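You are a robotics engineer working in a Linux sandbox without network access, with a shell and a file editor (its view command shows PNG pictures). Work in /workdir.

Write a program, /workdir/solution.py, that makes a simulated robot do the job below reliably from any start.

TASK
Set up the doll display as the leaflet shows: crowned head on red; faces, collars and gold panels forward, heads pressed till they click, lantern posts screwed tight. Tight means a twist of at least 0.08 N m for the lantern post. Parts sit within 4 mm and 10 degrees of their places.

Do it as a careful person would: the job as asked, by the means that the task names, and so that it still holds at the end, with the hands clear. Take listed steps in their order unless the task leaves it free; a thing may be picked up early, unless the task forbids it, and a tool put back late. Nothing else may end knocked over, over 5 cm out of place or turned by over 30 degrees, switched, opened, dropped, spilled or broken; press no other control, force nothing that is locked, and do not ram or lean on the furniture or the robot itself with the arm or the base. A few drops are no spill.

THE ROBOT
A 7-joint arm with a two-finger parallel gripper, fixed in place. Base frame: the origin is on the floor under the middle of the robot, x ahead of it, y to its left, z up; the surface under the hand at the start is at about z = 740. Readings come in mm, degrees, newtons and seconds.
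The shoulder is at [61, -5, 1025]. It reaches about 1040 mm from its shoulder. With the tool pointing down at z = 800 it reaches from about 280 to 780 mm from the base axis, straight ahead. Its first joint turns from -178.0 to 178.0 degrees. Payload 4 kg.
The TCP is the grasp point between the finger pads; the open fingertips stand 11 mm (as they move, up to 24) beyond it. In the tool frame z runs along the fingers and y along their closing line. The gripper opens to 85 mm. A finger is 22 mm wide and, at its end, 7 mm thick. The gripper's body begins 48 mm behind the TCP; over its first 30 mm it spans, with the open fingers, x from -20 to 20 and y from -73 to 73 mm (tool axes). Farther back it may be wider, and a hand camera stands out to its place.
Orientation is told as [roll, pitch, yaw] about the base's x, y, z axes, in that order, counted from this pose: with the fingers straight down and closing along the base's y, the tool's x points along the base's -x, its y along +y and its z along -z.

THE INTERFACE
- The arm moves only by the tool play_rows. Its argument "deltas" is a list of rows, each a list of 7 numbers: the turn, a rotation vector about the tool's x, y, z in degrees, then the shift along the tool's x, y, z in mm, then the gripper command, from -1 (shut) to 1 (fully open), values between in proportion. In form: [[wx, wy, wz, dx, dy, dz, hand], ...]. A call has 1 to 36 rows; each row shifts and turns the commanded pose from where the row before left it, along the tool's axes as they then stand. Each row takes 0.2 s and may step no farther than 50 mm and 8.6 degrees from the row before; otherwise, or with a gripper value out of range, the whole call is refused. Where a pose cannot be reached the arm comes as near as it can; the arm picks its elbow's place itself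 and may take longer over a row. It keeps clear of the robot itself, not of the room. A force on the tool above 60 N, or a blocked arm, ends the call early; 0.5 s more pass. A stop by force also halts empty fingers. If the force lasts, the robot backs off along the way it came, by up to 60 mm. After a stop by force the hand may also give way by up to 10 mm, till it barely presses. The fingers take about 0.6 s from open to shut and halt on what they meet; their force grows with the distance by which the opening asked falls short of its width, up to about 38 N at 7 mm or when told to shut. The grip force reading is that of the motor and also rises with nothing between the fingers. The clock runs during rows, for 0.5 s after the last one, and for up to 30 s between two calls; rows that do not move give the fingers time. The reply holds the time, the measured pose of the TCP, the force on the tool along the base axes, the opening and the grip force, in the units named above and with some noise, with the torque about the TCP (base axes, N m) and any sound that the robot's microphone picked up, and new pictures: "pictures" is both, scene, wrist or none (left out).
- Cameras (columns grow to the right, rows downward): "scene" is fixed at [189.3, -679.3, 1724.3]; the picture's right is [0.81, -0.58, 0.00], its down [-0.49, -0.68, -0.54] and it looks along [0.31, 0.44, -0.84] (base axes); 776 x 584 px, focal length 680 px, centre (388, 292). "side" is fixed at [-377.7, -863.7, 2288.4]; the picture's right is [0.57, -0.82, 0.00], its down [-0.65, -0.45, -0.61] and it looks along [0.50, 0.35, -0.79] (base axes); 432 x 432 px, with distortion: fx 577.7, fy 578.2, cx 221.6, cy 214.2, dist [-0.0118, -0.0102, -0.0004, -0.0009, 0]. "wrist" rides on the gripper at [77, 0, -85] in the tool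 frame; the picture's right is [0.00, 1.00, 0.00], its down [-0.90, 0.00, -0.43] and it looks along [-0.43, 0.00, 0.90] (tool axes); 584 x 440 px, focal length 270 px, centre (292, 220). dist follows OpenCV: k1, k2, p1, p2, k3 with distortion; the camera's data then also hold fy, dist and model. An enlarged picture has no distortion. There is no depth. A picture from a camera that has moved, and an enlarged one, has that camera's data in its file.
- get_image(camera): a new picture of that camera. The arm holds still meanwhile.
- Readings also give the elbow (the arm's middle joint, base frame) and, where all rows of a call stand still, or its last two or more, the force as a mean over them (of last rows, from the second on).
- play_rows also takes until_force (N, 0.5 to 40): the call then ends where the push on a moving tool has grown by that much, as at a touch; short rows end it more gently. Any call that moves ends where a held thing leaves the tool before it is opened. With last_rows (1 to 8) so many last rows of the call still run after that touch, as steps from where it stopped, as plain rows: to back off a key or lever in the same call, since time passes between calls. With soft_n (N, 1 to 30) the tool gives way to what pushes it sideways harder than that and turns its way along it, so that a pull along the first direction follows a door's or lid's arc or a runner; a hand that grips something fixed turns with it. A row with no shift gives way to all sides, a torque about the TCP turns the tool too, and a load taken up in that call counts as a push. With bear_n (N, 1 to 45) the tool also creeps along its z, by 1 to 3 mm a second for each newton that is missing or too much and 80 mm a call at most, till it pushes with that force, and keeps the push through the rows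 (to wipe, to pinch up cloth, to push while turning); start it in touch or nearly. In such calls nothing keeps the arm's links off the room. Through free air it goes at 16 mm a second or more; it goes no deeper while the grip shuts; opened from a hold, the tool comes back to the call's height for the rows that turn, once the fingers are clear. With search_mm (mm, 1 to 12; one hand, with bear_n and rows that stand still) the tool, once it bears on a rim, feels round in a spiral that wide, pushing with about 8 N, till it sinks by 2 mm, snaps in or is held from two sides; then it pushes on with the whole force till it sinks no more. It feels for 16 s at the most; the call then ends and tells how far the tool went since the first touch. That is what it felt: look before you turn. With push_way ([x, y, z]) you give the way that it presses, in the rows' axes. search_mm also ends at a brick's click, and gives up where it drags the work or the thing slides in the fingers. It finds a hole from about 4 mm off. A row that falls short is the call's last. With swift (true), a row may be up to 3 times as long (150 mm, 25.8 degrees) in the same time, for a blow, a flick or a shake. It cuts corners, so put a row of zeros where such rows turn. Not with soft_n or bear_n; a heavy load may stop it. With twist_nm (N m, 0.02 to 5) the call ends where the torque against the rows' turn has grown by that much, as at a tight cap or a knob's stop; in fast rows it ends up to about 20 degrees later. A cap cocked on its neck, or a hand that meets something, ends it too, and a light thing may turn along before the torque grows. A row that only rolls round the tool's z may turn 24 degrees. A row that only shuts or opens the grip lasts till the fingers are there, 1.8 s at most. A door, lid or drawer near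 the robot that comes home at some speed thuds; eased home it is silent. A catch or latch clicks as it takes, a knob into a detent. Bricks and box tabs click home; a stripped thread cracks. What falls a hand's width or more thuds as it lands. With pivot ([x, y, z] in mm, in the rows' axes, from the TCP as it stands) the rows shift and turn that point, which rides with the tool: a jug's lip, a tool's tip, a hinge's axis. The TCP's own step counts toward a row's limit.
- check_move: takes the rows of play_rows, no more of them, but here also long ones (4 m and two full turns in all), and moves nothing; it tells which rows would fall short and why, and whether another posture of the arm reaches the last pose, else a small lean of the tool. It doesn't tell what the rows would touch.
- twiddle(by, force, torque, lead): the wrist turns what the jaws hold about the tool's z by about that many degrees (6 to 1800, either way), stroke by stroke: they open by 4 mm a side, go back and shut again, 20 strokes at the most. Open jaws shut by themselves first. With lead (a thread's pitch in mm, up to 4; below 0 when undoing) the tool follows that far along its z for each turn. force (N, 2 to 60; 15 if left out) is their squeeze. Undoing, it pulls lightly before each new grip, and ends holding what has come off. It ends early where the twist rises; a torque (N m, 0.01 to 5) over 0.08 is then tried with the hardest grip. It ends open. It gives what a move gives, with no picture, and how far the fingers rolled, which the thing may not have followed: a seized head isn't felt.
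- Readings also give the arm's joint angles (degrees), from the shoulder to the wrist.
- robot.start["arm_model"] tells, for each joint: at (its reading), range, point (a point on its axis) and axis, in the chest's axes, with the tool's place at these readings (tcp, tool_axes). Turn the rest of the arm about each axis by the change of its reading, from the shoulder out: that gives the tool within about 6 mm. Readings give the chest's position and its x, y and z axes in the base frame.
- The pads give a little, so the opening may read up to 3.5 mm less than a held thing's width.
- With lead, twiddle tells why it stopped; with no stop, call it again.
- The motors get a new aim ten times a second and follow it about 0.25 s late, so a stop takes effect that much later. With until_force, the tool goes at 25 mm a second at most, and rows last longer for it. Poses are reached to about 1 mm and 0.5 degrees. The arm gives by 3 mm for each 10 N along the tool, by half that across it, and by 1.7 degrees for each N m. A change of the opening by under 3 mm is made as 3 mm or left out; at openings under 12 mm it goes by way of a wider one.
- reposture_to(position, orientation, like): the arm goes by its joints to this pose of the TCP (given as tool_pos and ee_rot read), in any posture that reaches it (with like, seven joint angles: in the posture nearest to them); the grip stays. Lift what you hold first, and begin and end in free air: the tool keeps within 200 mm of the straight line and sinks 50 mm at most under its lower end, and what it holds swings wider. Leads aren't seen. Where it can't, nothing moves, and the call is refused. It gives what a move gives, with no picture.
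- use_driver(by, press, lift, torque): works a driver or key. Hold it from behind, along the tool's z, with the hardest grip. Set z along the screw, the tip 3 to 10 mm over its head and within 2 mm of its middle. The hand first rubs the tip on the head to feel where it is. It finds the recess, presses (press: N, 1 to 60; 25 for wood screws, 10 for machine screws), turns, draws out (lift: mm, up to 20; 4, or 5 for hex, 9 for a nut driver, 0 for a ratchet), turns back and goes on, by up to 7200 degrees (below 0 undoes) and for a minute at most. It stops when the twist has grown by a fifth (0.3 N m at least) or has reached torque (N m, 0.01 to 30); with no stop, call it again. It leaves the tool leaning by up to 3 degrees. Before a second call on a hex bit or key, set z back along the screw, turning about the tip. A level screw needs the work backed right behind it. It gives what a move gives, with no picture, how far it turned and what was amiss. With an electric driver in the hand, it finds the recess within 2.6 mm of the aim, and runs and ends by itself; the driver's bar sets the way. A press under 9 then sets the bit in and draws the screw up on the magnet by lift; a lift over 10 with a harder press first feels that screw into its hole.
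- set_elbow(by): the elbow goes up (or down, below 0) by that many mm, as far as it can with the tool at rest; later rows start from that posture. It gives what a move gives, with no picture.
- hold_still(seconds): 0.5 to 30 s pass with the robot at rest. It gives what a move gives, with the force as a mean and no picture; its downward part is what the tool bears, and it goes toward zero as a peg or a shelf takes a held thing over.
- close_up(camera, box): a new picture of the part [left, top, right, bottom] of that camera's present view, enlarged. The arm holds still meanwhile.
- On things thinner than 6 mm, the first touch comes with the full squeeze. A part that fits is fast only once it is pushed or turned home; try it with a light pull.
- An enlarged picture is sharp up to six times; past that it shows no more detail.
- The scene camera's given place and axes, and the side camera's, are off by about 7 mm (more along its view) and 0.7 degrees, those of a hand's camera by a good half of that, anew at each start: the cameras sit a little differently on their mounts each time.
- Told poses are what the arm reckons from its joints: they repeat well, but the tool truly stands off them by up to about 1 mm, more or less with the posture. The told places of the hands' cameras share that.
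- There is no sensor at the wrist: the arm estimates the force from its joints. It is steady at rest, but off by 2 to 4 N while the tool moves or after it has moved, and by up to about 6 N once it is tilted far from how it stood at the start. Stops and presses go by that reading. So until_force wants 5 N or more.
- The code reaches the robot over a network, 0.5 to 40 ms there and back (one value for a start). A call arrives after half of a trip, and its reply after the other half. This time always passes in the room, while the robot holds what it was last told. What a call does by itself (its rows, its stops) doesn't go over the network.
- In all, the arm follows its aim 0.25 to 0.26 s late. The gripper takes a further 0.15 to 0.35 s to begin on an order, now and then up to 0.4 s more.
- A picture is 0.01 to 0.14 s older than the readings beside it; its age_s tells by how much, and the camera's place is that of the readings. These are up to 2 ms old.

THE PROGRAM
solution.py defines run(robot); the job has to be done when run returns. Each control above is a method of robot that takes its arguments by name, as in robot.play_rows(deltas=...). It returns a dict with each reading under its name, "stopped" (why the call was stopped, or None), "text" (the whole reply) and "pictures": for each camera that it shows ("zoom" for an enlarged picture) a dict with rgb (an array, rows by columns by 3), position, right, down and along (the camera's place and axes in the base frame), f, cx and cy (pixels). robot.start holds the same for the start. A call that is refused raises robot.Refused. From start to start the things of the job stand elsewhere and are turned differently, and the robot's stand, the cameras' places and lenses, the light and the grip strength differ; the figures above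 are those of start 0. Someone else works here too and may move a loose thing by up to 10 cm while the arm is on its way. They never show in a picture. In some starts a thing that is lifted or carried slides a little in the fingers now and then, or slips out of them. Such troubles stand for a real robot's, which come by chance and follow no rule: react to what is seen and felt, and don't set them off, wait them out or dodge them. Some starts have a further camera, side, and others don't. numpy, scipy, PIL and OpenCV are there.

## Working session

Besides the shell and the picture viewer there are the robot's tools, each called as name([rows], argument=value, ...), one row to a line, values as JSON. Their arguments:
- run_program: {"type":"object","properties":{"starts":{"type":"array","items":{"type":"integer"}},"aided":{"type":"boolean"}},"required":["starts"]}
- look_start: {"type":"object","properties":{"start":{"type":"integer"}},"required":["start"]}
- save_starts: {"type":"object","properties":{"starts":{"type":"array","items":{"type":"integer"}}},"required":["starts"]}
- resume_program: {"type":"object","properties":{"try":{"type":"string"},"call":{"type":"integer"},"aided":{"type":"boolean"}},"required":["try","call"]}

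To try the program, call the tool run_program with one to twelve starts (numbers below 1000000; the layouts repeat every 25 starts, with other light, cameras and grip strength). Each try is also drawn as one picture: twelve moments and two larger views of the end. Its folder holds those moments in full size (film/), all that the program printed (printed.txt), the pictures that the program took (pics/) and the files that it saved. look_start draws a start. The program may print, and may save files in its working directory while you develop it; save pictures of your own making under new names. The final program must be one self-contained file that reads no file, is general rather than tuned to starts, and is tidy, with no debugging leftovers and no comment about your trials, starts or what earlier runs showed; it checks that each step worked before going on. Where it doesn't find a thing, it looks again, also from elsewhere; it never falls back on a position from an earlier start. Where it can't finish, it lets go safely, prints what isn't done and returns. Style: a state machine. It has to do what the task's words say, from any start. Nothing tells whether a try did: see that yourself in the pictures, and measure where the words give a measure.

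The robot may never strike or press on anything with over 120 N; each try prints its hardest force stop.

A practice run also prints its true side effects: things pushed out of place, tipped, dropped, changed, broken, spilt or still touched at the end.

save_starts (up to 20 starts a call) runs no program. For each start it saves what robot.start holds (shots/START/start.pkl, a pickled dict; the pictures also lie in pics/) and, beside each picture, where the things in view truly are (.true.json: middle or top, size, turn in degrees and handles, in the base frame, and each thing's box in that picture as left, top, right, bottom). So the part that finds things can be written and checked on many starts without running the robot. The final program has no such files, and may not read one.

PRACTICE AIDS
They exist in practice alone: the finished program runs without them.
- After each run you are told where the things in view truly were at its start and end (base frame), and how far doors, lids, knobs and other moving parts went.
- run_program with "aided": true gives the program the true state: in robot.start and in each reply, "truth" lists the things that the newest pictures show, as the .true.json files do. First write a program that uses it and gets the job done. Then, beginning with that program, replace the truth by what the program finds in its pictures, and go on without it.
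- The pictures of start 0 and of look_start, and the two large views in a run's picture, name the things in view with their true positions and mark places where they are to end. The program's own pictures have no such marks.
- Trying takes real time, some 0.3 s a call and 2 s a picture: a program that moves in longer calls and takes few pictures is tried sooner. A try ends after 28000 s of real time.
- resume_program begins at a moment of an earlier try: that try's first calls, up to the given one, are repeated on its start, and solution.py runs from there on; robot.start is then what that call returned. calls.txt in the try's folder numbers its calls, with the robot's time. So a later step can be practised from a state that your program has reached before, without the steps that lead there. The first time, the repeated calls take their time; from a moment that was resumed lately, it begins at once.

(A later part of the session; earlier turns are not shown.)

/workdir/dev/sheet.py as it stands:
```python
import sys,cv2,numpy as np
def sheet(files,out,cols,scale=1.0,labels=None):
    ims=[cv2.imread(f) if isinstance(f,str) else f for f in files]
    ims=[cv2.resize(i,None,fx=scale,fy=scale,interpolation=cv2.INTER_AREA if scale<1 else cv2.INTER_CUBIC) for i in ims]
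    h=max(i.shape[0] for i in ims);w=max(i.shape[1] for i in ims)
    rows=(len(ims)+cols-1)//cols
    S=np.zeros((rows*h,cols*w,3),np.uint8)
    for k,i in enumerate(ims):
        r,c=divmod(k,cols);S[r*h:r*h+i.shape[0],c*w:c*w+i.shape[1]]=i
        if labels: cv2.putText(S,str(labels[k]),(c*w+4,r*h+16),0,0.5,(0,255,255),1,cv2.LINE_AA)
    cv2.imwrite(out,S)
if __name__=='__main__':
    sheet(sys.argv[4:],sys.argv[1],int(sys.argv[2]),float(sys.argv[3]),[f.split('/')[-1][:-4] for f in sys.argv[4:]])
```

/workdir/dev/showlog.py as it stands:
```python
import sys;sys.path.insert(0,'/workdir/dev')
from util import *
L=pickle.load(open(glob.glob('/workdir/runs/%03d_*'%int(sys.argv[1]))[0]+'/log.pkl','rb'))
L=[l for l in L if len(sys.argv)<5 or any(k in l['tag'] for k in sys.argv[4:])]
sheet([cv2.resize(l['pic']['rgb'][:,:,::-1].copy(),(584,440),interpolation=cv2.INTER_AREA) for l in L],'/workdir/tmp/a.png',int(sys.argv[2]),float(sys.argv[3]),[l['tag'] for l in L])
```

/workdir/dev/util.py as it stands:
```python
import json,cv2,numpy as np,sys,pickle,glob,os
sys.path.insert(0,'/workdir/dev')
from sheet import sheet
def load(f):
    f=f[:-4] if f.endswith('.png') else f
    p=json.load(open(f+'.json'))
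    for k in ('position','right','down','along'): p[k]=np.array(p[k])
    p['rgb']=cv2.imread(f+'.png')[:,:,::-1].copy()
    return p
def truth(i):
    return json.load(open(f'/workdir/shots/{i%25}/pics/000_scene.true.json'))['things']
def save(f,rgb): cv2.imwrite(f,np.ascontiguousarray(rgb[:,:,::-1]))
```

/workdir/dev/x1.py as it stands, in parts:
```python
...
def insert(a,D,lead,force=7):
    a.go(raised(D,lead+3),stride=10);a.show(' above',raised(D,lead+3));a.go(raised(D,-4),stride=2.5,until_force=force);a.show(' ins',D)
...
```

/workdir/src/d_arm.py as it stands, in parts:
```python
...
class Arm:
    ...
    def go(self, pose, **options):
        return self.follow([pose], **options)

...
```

View /workdir/runs/017_start0/over.png

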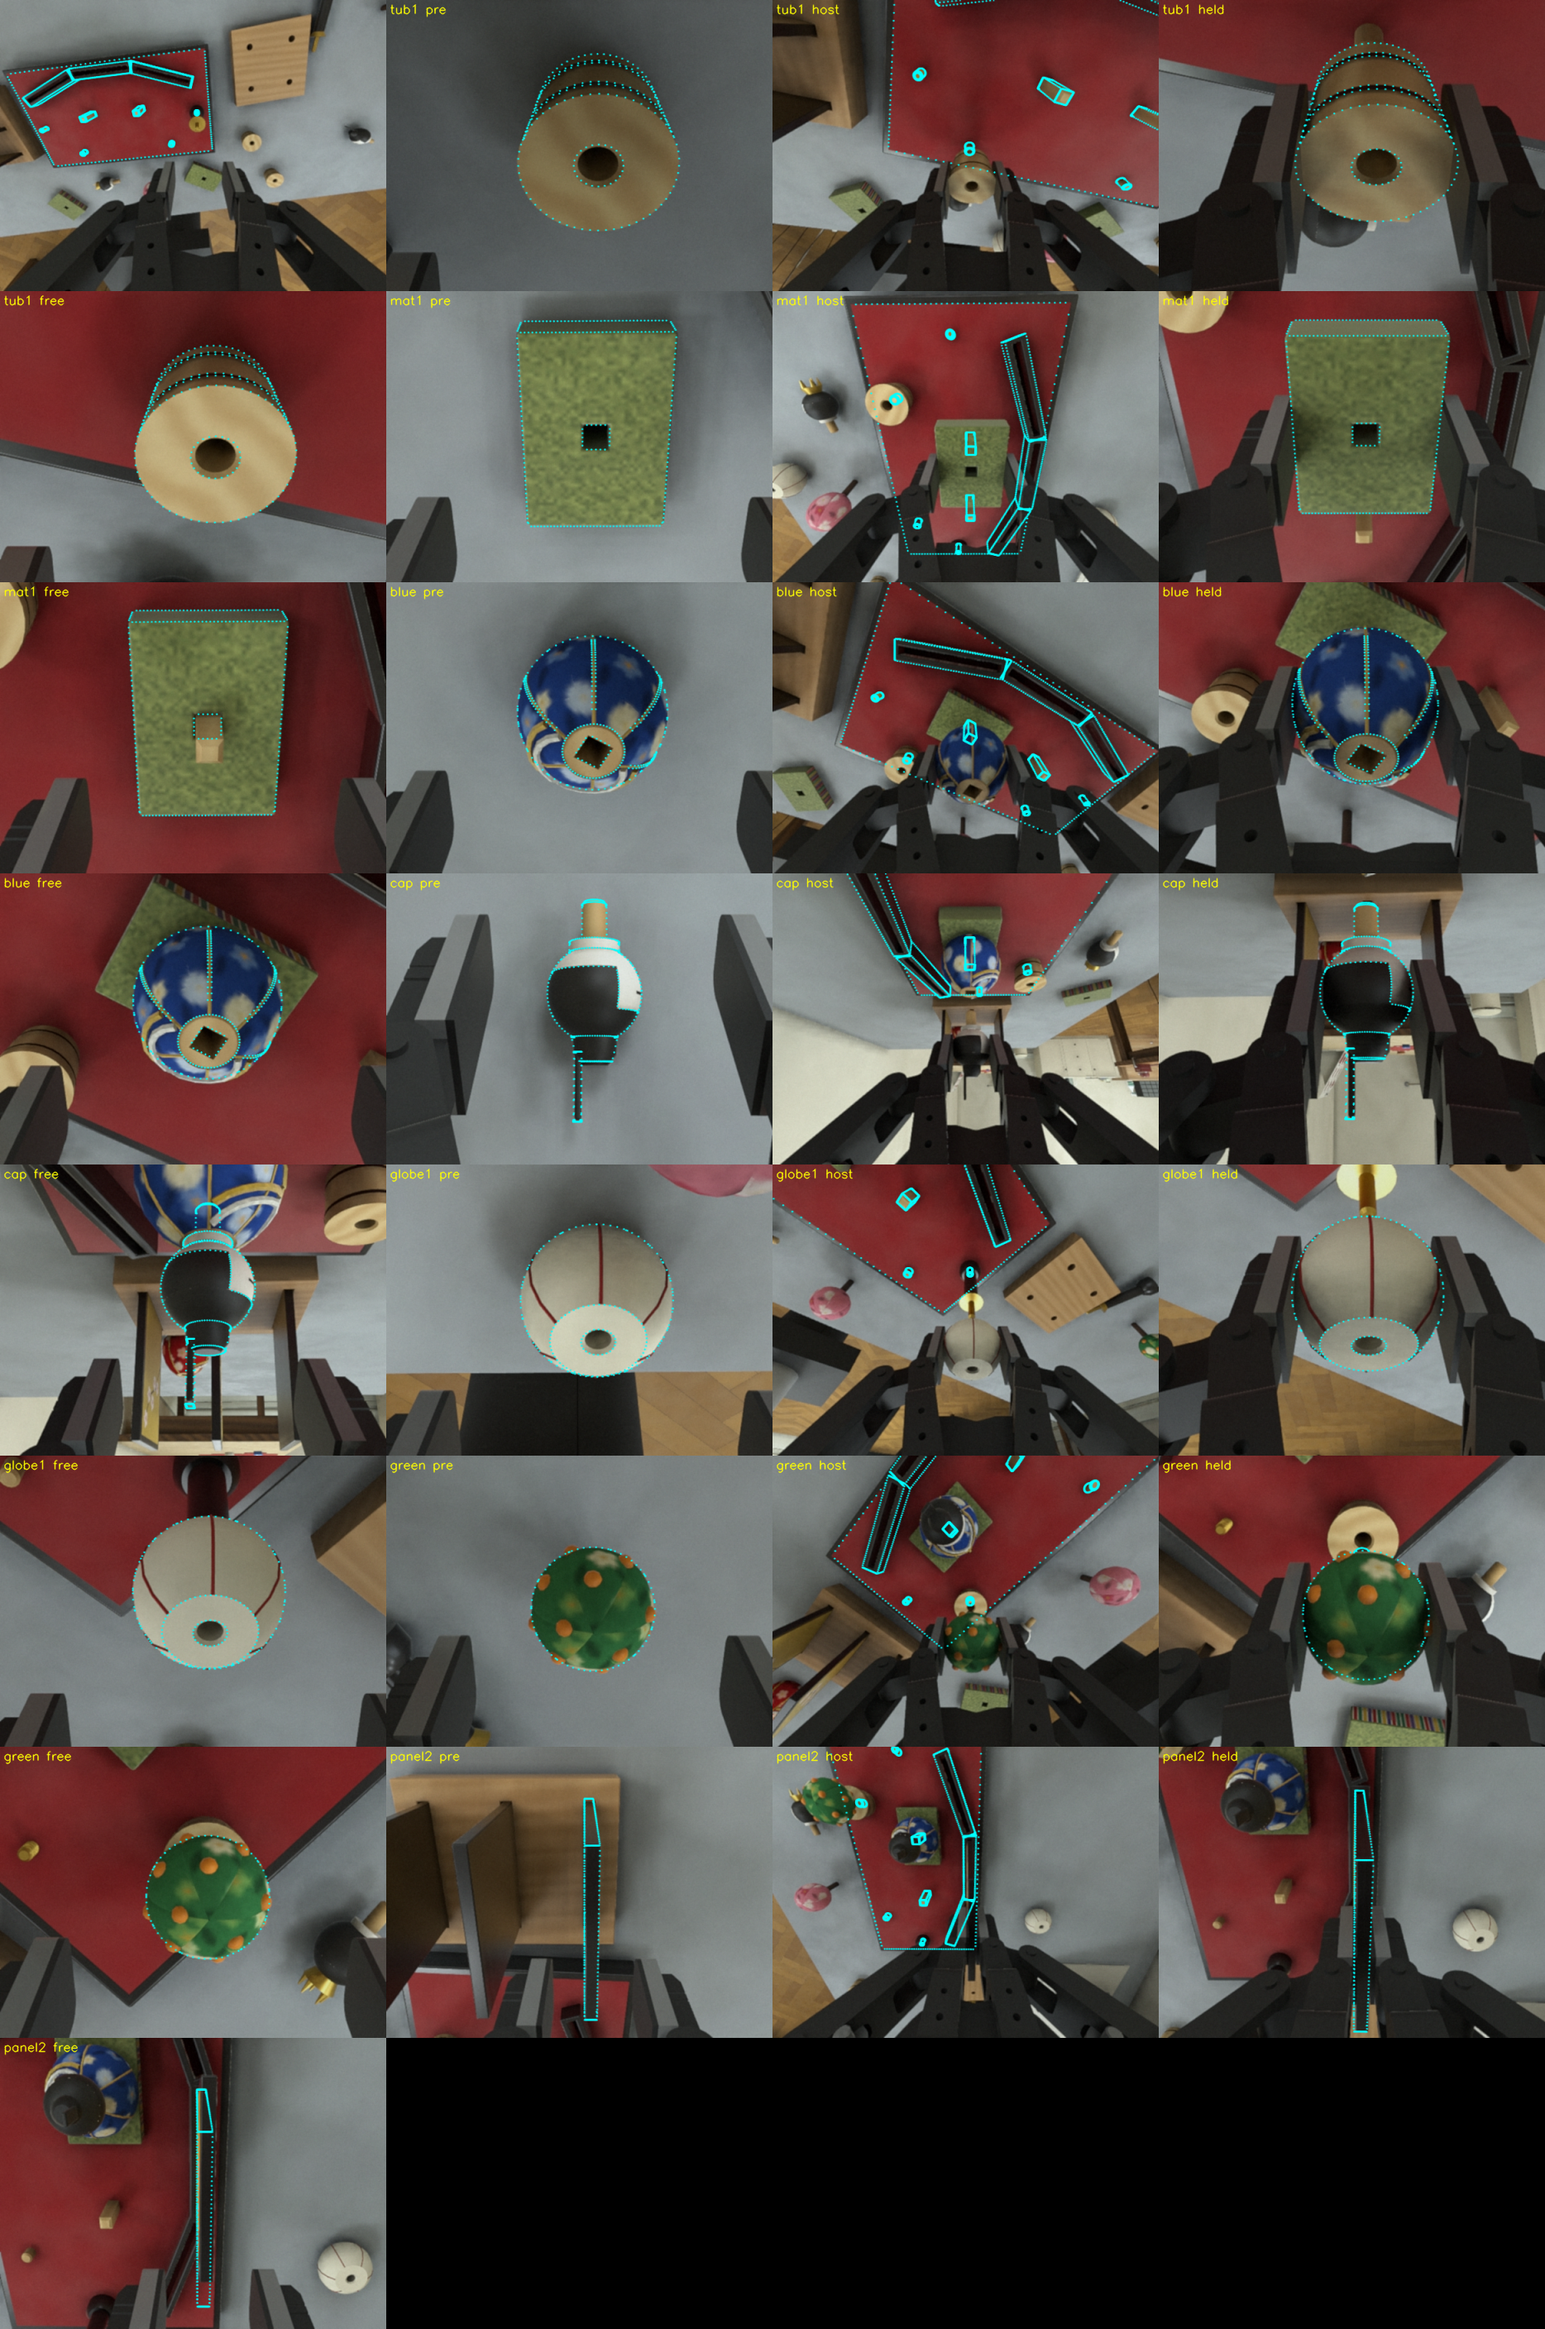

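```bash
cd /workdir; python dev/showlog.py 17 3 0.9 "cap in" "green in" "panel2 in" "green held" "panel2 held" "panel2 free"; ls runs/017_start0/film | tail -4
```

```text
08_286s.png
09_303s.png
10_320s.png
11_336s.png
```

View /workdir/tmp/a.png

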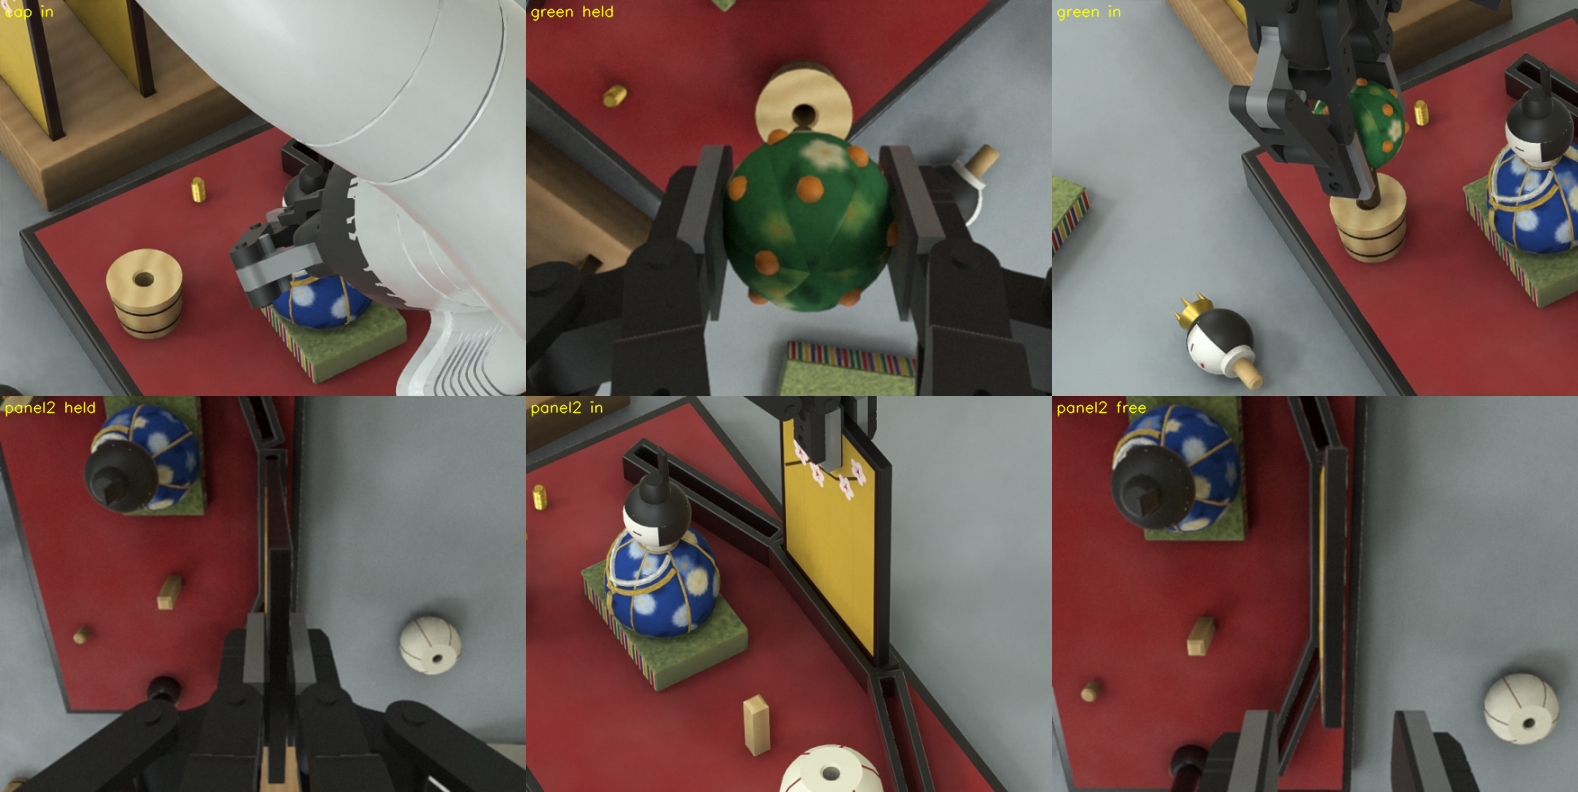

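```bash
cd /workdir; python - <<'EOF'
import sys;sys.path.insert(0,'dev')
from util import *
L={l['tag']:l for l in pickle.load(open('runs/017_start0/log.pkl','rb'))}
a=L['green in']['pic']['rgb'];print(a.shape)
h,w=a.shape[:2]
A=cv2.resize(a[int(h*.15):int(h*.7),int(w*.42):int(w*.8),::-1],(600,650),interpolation=cv2.INTER_CUBIC)
b=L['green held']['pic']['rgb'];h,w=b.shape[:2]
B=cv2.resize(b[int(h*.12):int(h*.5),int(w*.38):int(w*.66),::-1],(640,650),interpolation=cv2.INTER_CUBIC)
cv2.imwrite('tmp/a.png',(np.hstack([A,B])/255.)**0.7*255)
EOF
```

```text
(584, 776, 3)[ WARN:0@0.057] global loadsave.cpp:1063 imwrite_ Unsupported depth image for selected encoder is fallbacked to CV_8U.
```

View /workdir/tmp/a.png

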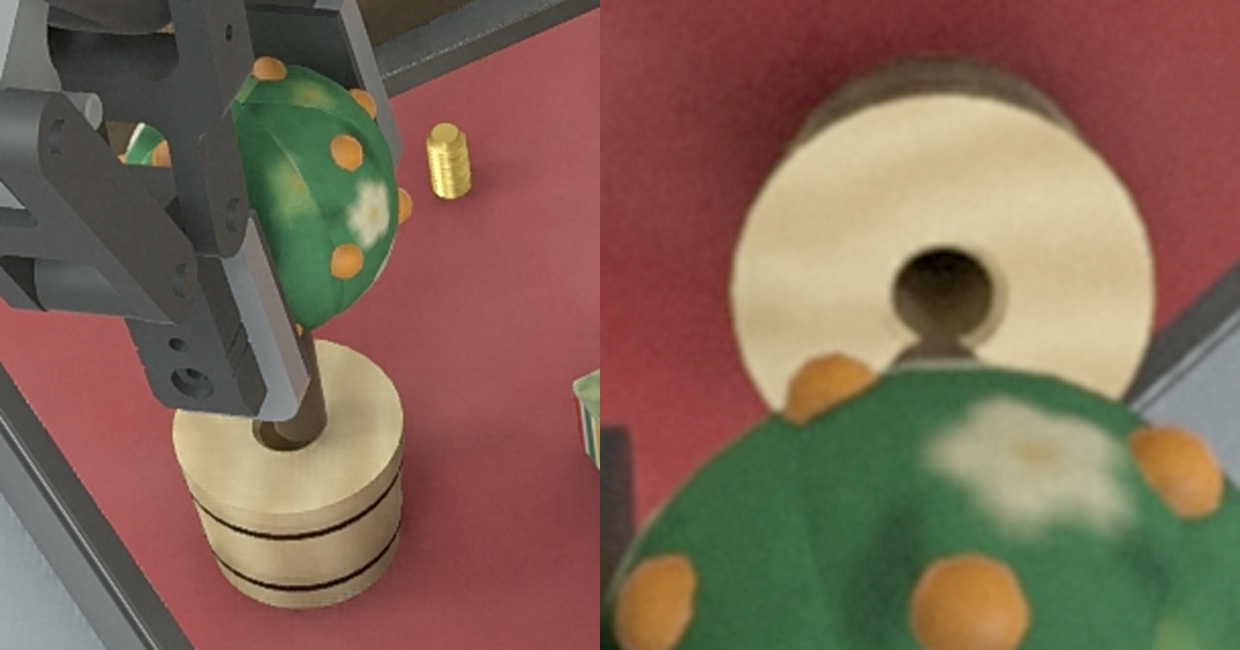

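```bash
cd /workdir; python - <<'EOF'
import sys;sys.path.insert(0,'dev')
from util import *
for r in (6,7):
    L=pickle.load(open('runs/%03d_start0/log.pkl'%r,'rb'));print([l['tag'] for l in L])
L=[l for r in (6,7) for l in pickle.load(open('runs/%03d_start0/log.pkl'%r,'rb')) if 'tree' in l['tag'] or 'pink' in l['tag'] or 'green' in l['tag']]
sheet([cv2.resize(((l['pic']['rgb'][:,:,::-1]/255.)**.7*255).astype(np.uint8),(584,440)) for l in L[:6]],'tmp/a.png',3,0.9,[l['tag'] for l in L])
EOF
```

```text
['plinth', 'plinthz', 'plinth', 'plinthz', 'plinth', 'plinthz', 'plinth', 'plinthz', 'plinth', 'plinthz', 'plinth', 'plinthz', 'plinth', 'plinthz', 'plinth', 'plinthz', 'hand', 'fingers', 'fingersz', 'hand', 'fingers', 'fingersz', 'hand', 'fingers', 'fingersz', 'hand', 'hand', 'hand', 'tub', 'mat', 'tree', 'globe', 'body', 'body']
['cal', 'calz', 'cal', 'calz', 'cal', 'calz', 'cal', 'calz', 'cal', 'calz', 'cal', 'calz', 'cal', 'calz', 'stud', 'stud', 'dowel', 'dowel', 'peg', 'peg', 'slot', 'slot', 'slot', 'stud', 'stud', 'dowel', 'dowel', 'peg', 'peg', 'slot', 'slot', 'slot', 'stud', 'stud', 'dowel', 'dowel', 'peg', 'peg', 'slot', 'slot', 'slot', 'tub', 'tub', 'tub', 'tub', 'tub', 'mat', 'mat', 'mat', 'mat', 'mat', 'pink', 'pink', 'pink', 'pink', 'pink', 'green', 'green', 'crown', 'crown', 'crown', 'crown', 'crown', 'cap', 'cap', 'cap', 'cap', 'post', 'post', 'post', 'post', 'blue', 'blue', 'blue', 'blue', 'red', 'red', 'rack', 'rack', 'rack', 'rack', 'block', 'block', 'block']
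```

View /workdir/tmp/a.png

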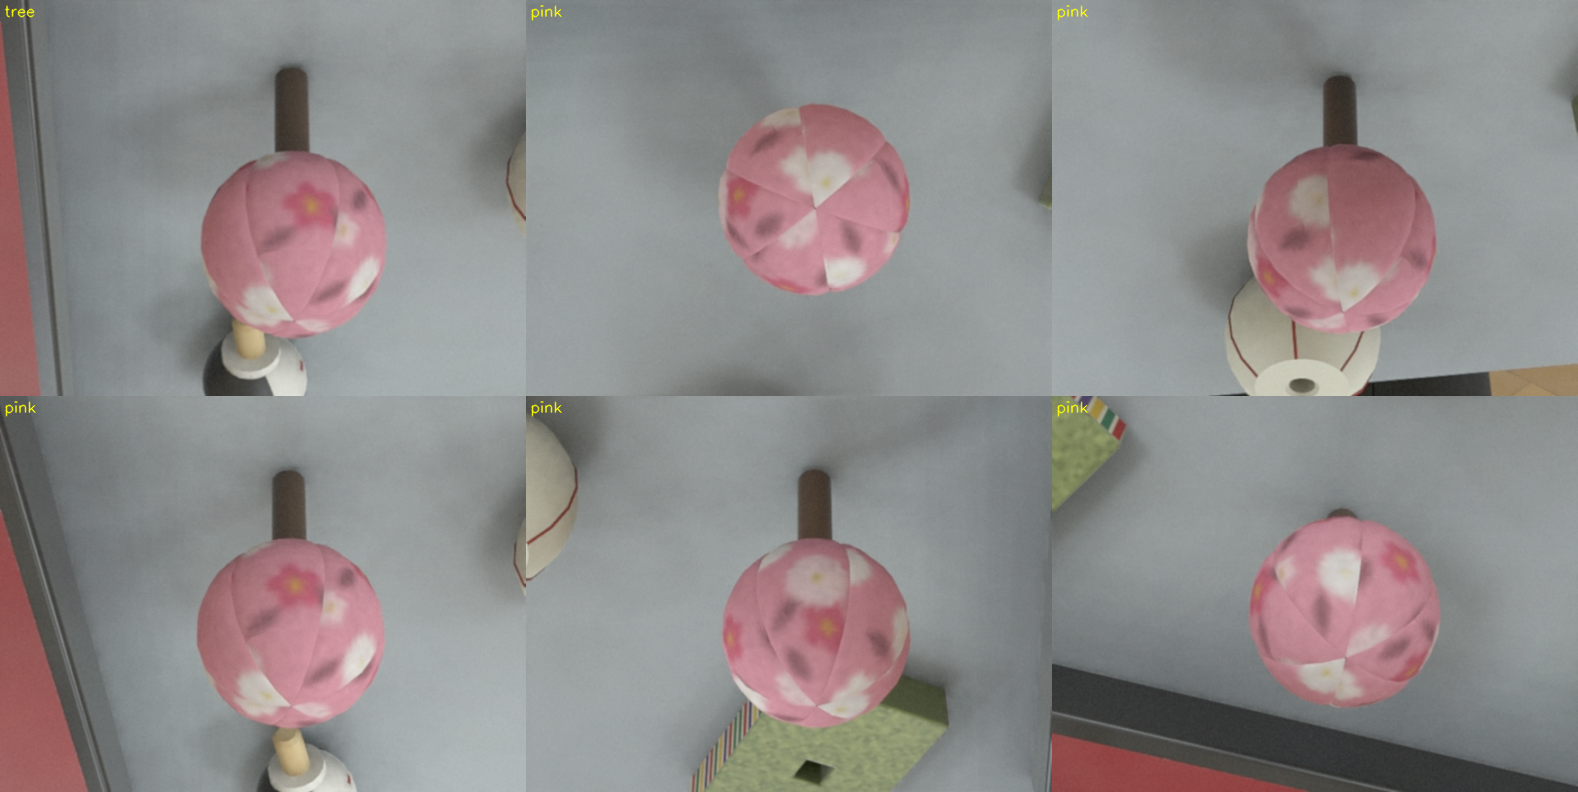

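```bash
cd /workdir
python - <<'EOF'
import sys;sys.path.insert(0,'dev')
from util import *
ims=[pickle.load(open(f'shots/{i}/start.pkl','rb'))['pictures']['wrist']['rgb'][:300,:,::-1].copy() for i in range(25)]
sheet(ims,'tmp/a.png',4,0.66,list(range(25)))
EOF
```

```text
(no output)
```

View /workdir/tmp/a.png

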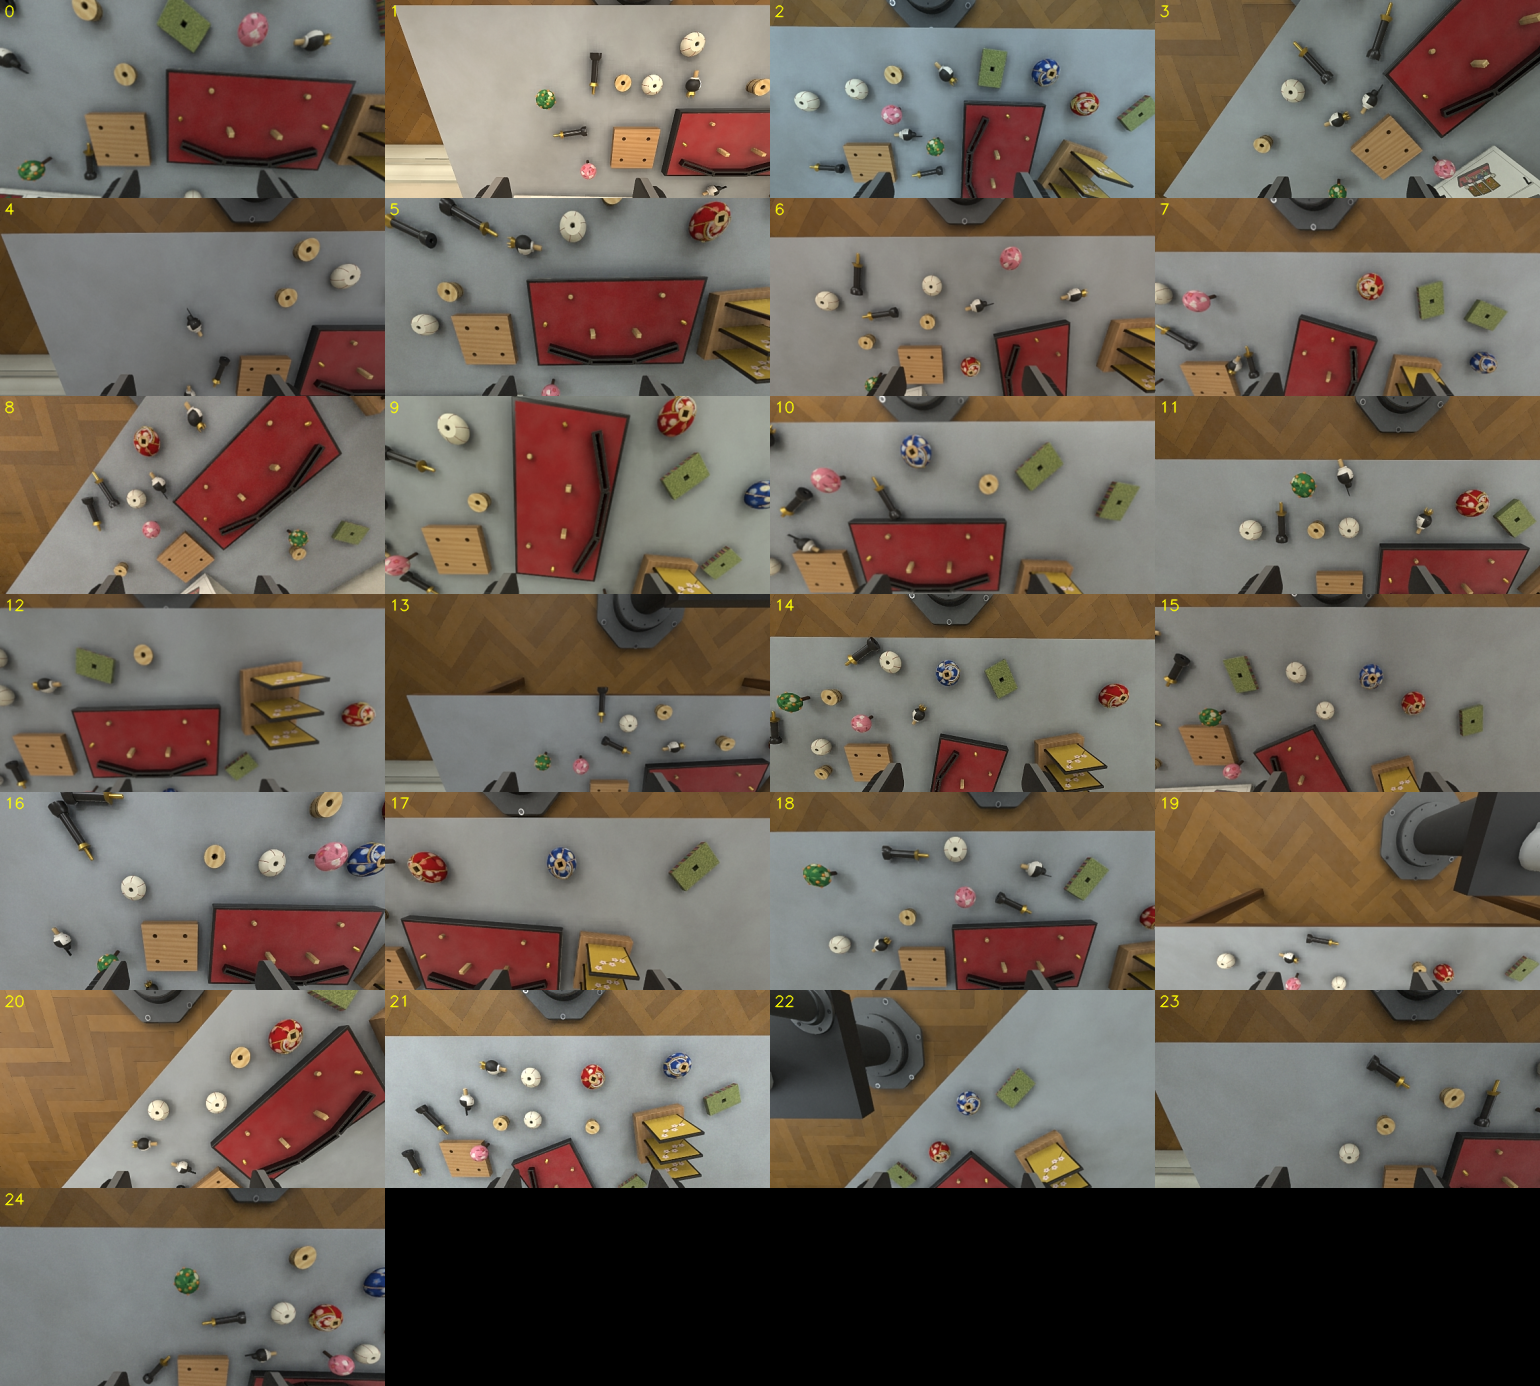

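```bash
cd /workdir; python - <<'EOF'
import sys;sys.path.insert(0,'dev')
from util import *
for i in range(25):
    T=truth(i);
    if i==0: print(T[0])
    P=np.array([t['middle'] if 'middle' in t else t['top'] for t in T]);d=P[:,:2]-[60,0];r=np.hypot(*d.T);az=np.degrees(np.arctan2(d[:,1],d[:,0]))
    print(i,'r',int(r.min()),int(r.max()),'az',int(az.min()),int(az.max()),'plinth r,az',int(r[0]),int(az[0]),'x',P[:,0].min(),P[:,0].max(),'y',P[:,1].min(),P[:,1].max())
ims=[pickle.load(open(f'shots/{i}/start.pkl','rb'))['pictures']['scene']['rgb'][:,:,::-1].copy() for i in (1,3,6,8,13,14,15,19,20,21,22,23)]
sheet(ims,'tmp/a.png',4,0.5,(1,3,6,8,13,14,15,19,20,21,22,23))
EOF
```

```text
{'name': 'doll plinth', 'centre': [561.0, -25.0, 768.0], 'size': [320.0, 180.0, 56.0], 'yaw': -93.0, 'tilt': 0, 'foot_top_z': [740.0, 796.0], 'box': [272, 161, 446, 324]}Traceback (most recent call last):
  File "<stdin>", line 6, in <module>
KeyError: 'top'
```

View /workdir/tmp/a.png

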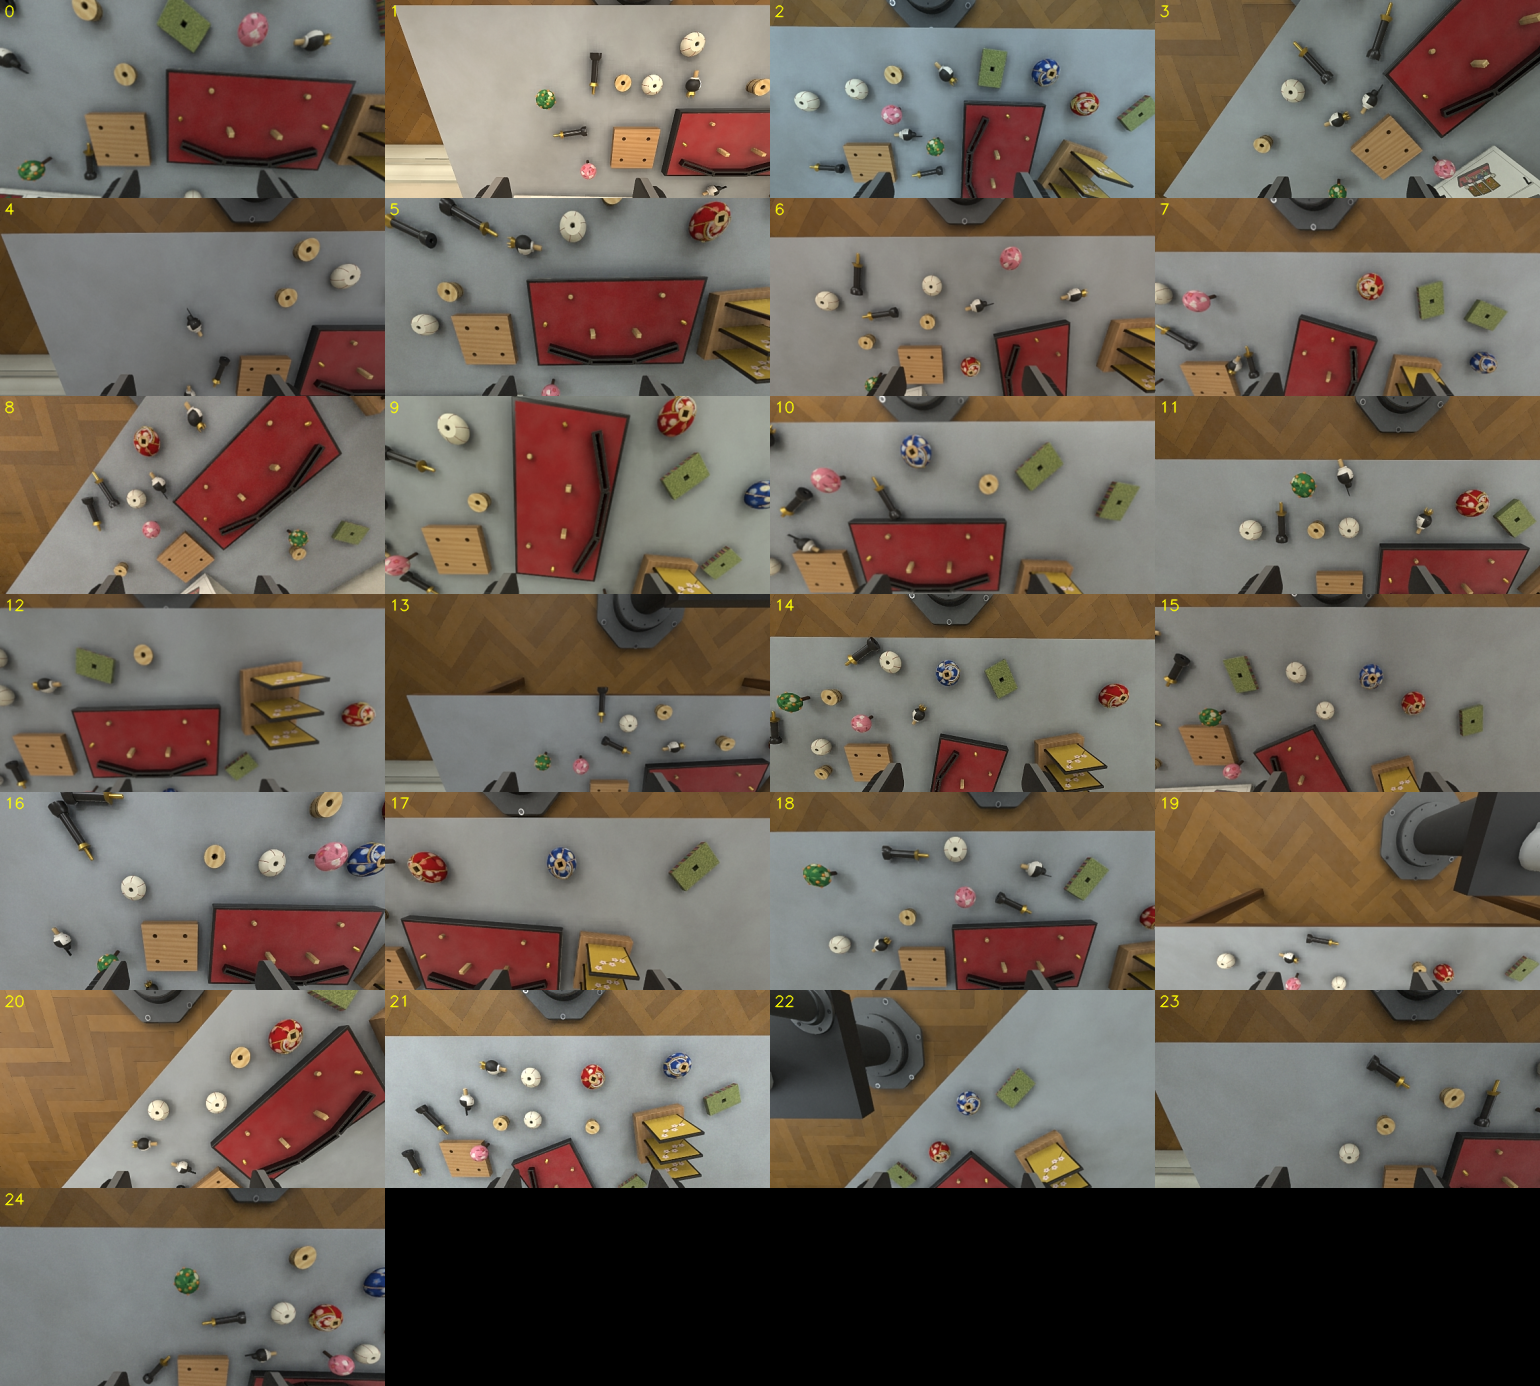

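```bash
cd /workdir; python - <<'EOF'
import sys;sys.path.insert(0,'dev')
from util import *
for i in range(25):
    T=truth(i);
    P=np.array([t['centre'] for t in T]);d=P[:,:2]-[60,0];r=np.hypot(*d.T);az=np.degrees(np.arctan2(d[:,1],d[:,0]))
    print(i,'r',int(r.min()),int(r.max()),'az',int(az.min()),int(az.max()),'plinth r,az',int(r[0]),int(az[0]),T[0]['yaw'],'x',P[:,0].min(),P[:,0].max(),'y',P[:,1].min(),P[:,1].max(),'tilted',[(t['name'][-9:],t['tilt']) for t in T if t['tilt'] and 'head' not in t['name'] and 'post' not in t['name']])
S=(1,3,6,8,13,14,15,19,20,21,22,23)
ims=[pickle.load(open(f'shots/{i}/start.pkl','rb'))['pictures']['scene']['rgb'][:,:,::-1].copy() for i in S]
sheet(ims,'tmp/a.png',4,0.5,S)
EOF
```

```text
0 r 282 732 az -48 42 plinth r,az 501 -2 -93.0 x 341.0 743.0 y -446.0 368.0 tilted []
1 r 305 783 az -40 50 plinth r,az 535 12 -89.0 x 350.0 756.0 y -340.0 449.0 tilted []
2 r 318 733 az -40 54 plinth r,az 588 24 179.0 x 367.0 658.0 y -298.0 563.0 tilted []
3 r 309 778 az -4 90 plinth r,az 517 47 -44.0 x 57.0 709.0 y -41.0 637.0 tilted []
4 r 329 772 az -33 53 plinth r,az 558 12 -90.0 x 374.0 768.0 y -293.0 498.0 tilted []
5 r 295 730 az -50 50 plinth r,az 506 9 -89.0 x 336.0 706.0 y -399.0 496.0 tilted []
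6 r 332 856 az -38 51 plinth r,az 659 15 -168.0 x 385.0 811.0 y -322.0 512.0 tilted []
7 r 384 746 az -43 49 plinth r,az 594 10 -17.0 x 407.0 732.0 y -374.0 501.0 tilted []
8 r 317 799 az -3 82 plinth r,az 519 35 -45.0 x 138.0 723.0 y -29.0 574.0 tilted []
9 r 383 768 az -41 42 plinth r,az 491 5 -7.0 x 395.0 780.0 y -350.0 421.0 tilted []
10 r 302 732 az -37 53 plinth r,az 509 13 -90.0 x 341.0 755.0 y -257.0 497.0 tilted []
11 r 362 801 az -47 43 plinth r,az 545 -3 -90.0 x 375.0 785.0 y -461.0 442.0 tilted []
12 r 362 772 az -46 45 plinth r,az 552 3 -89.0 x 421.0 779.0 y -407.0 489.0 tilted []
13 r 340 770 az -42 40 plinth r,az 553 3 -86.0 x 379.0 725.0 y -408.0 416.0 tilted []
14 r 342 811 az -39 45 plinth r,az 677 5 168.0 x 392.0 777.0 y -397.0 409.0 tilted []
15 r 355 748 az -49 39 plinth r,az 659 -1 -156.0 x 335.0 757.0 y -458.0 385.0 tilted []
16 r 290 688 az -48 41 plinth r,az 536 1 -91.0 x 347.0 691.0 y -450.0 376.0 tilted []
17 r 358 789 az -43 53 plinth r,az 562 7 -95.0 x 412.0 841.0 y -395.0 482.0 tilted []
18 r 403 818 az -47 34 plinth r,az 606 -4 -88.0 x 426.0 878.0 y -469.0 332.0 tilted []
19 r 323 849 az -69 15 plinth r,az 607 -20 -179.0 x 280.0 700.0 y -749.0 89.0 tilted []
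20 r 388 796 az -3 78 plinth r,az 571 41 -43.0 x 138.0 837.0 y -34.0 670.0 tilted []
21 r 367 722 az -30 45 plinth r,az 705 3 -156.0 x 403.0 764.0 y -281.0 419.0 tilted []
22 r 351 767 az 0 86 plinth r,az 564 49 -43.0 x 90.0 618.0 y 2.0 696.0 tilted []
23 r 319 780 az -36 49 plinth r,az 541 6 -91.0 x 379.0 770.0 y -314.0 531.0 tilted []
24 r 396 821 az -37 26 plinth r,az 714 0 89.0 x 438.0 774.0 y -467.0 249.0 tilted []
```

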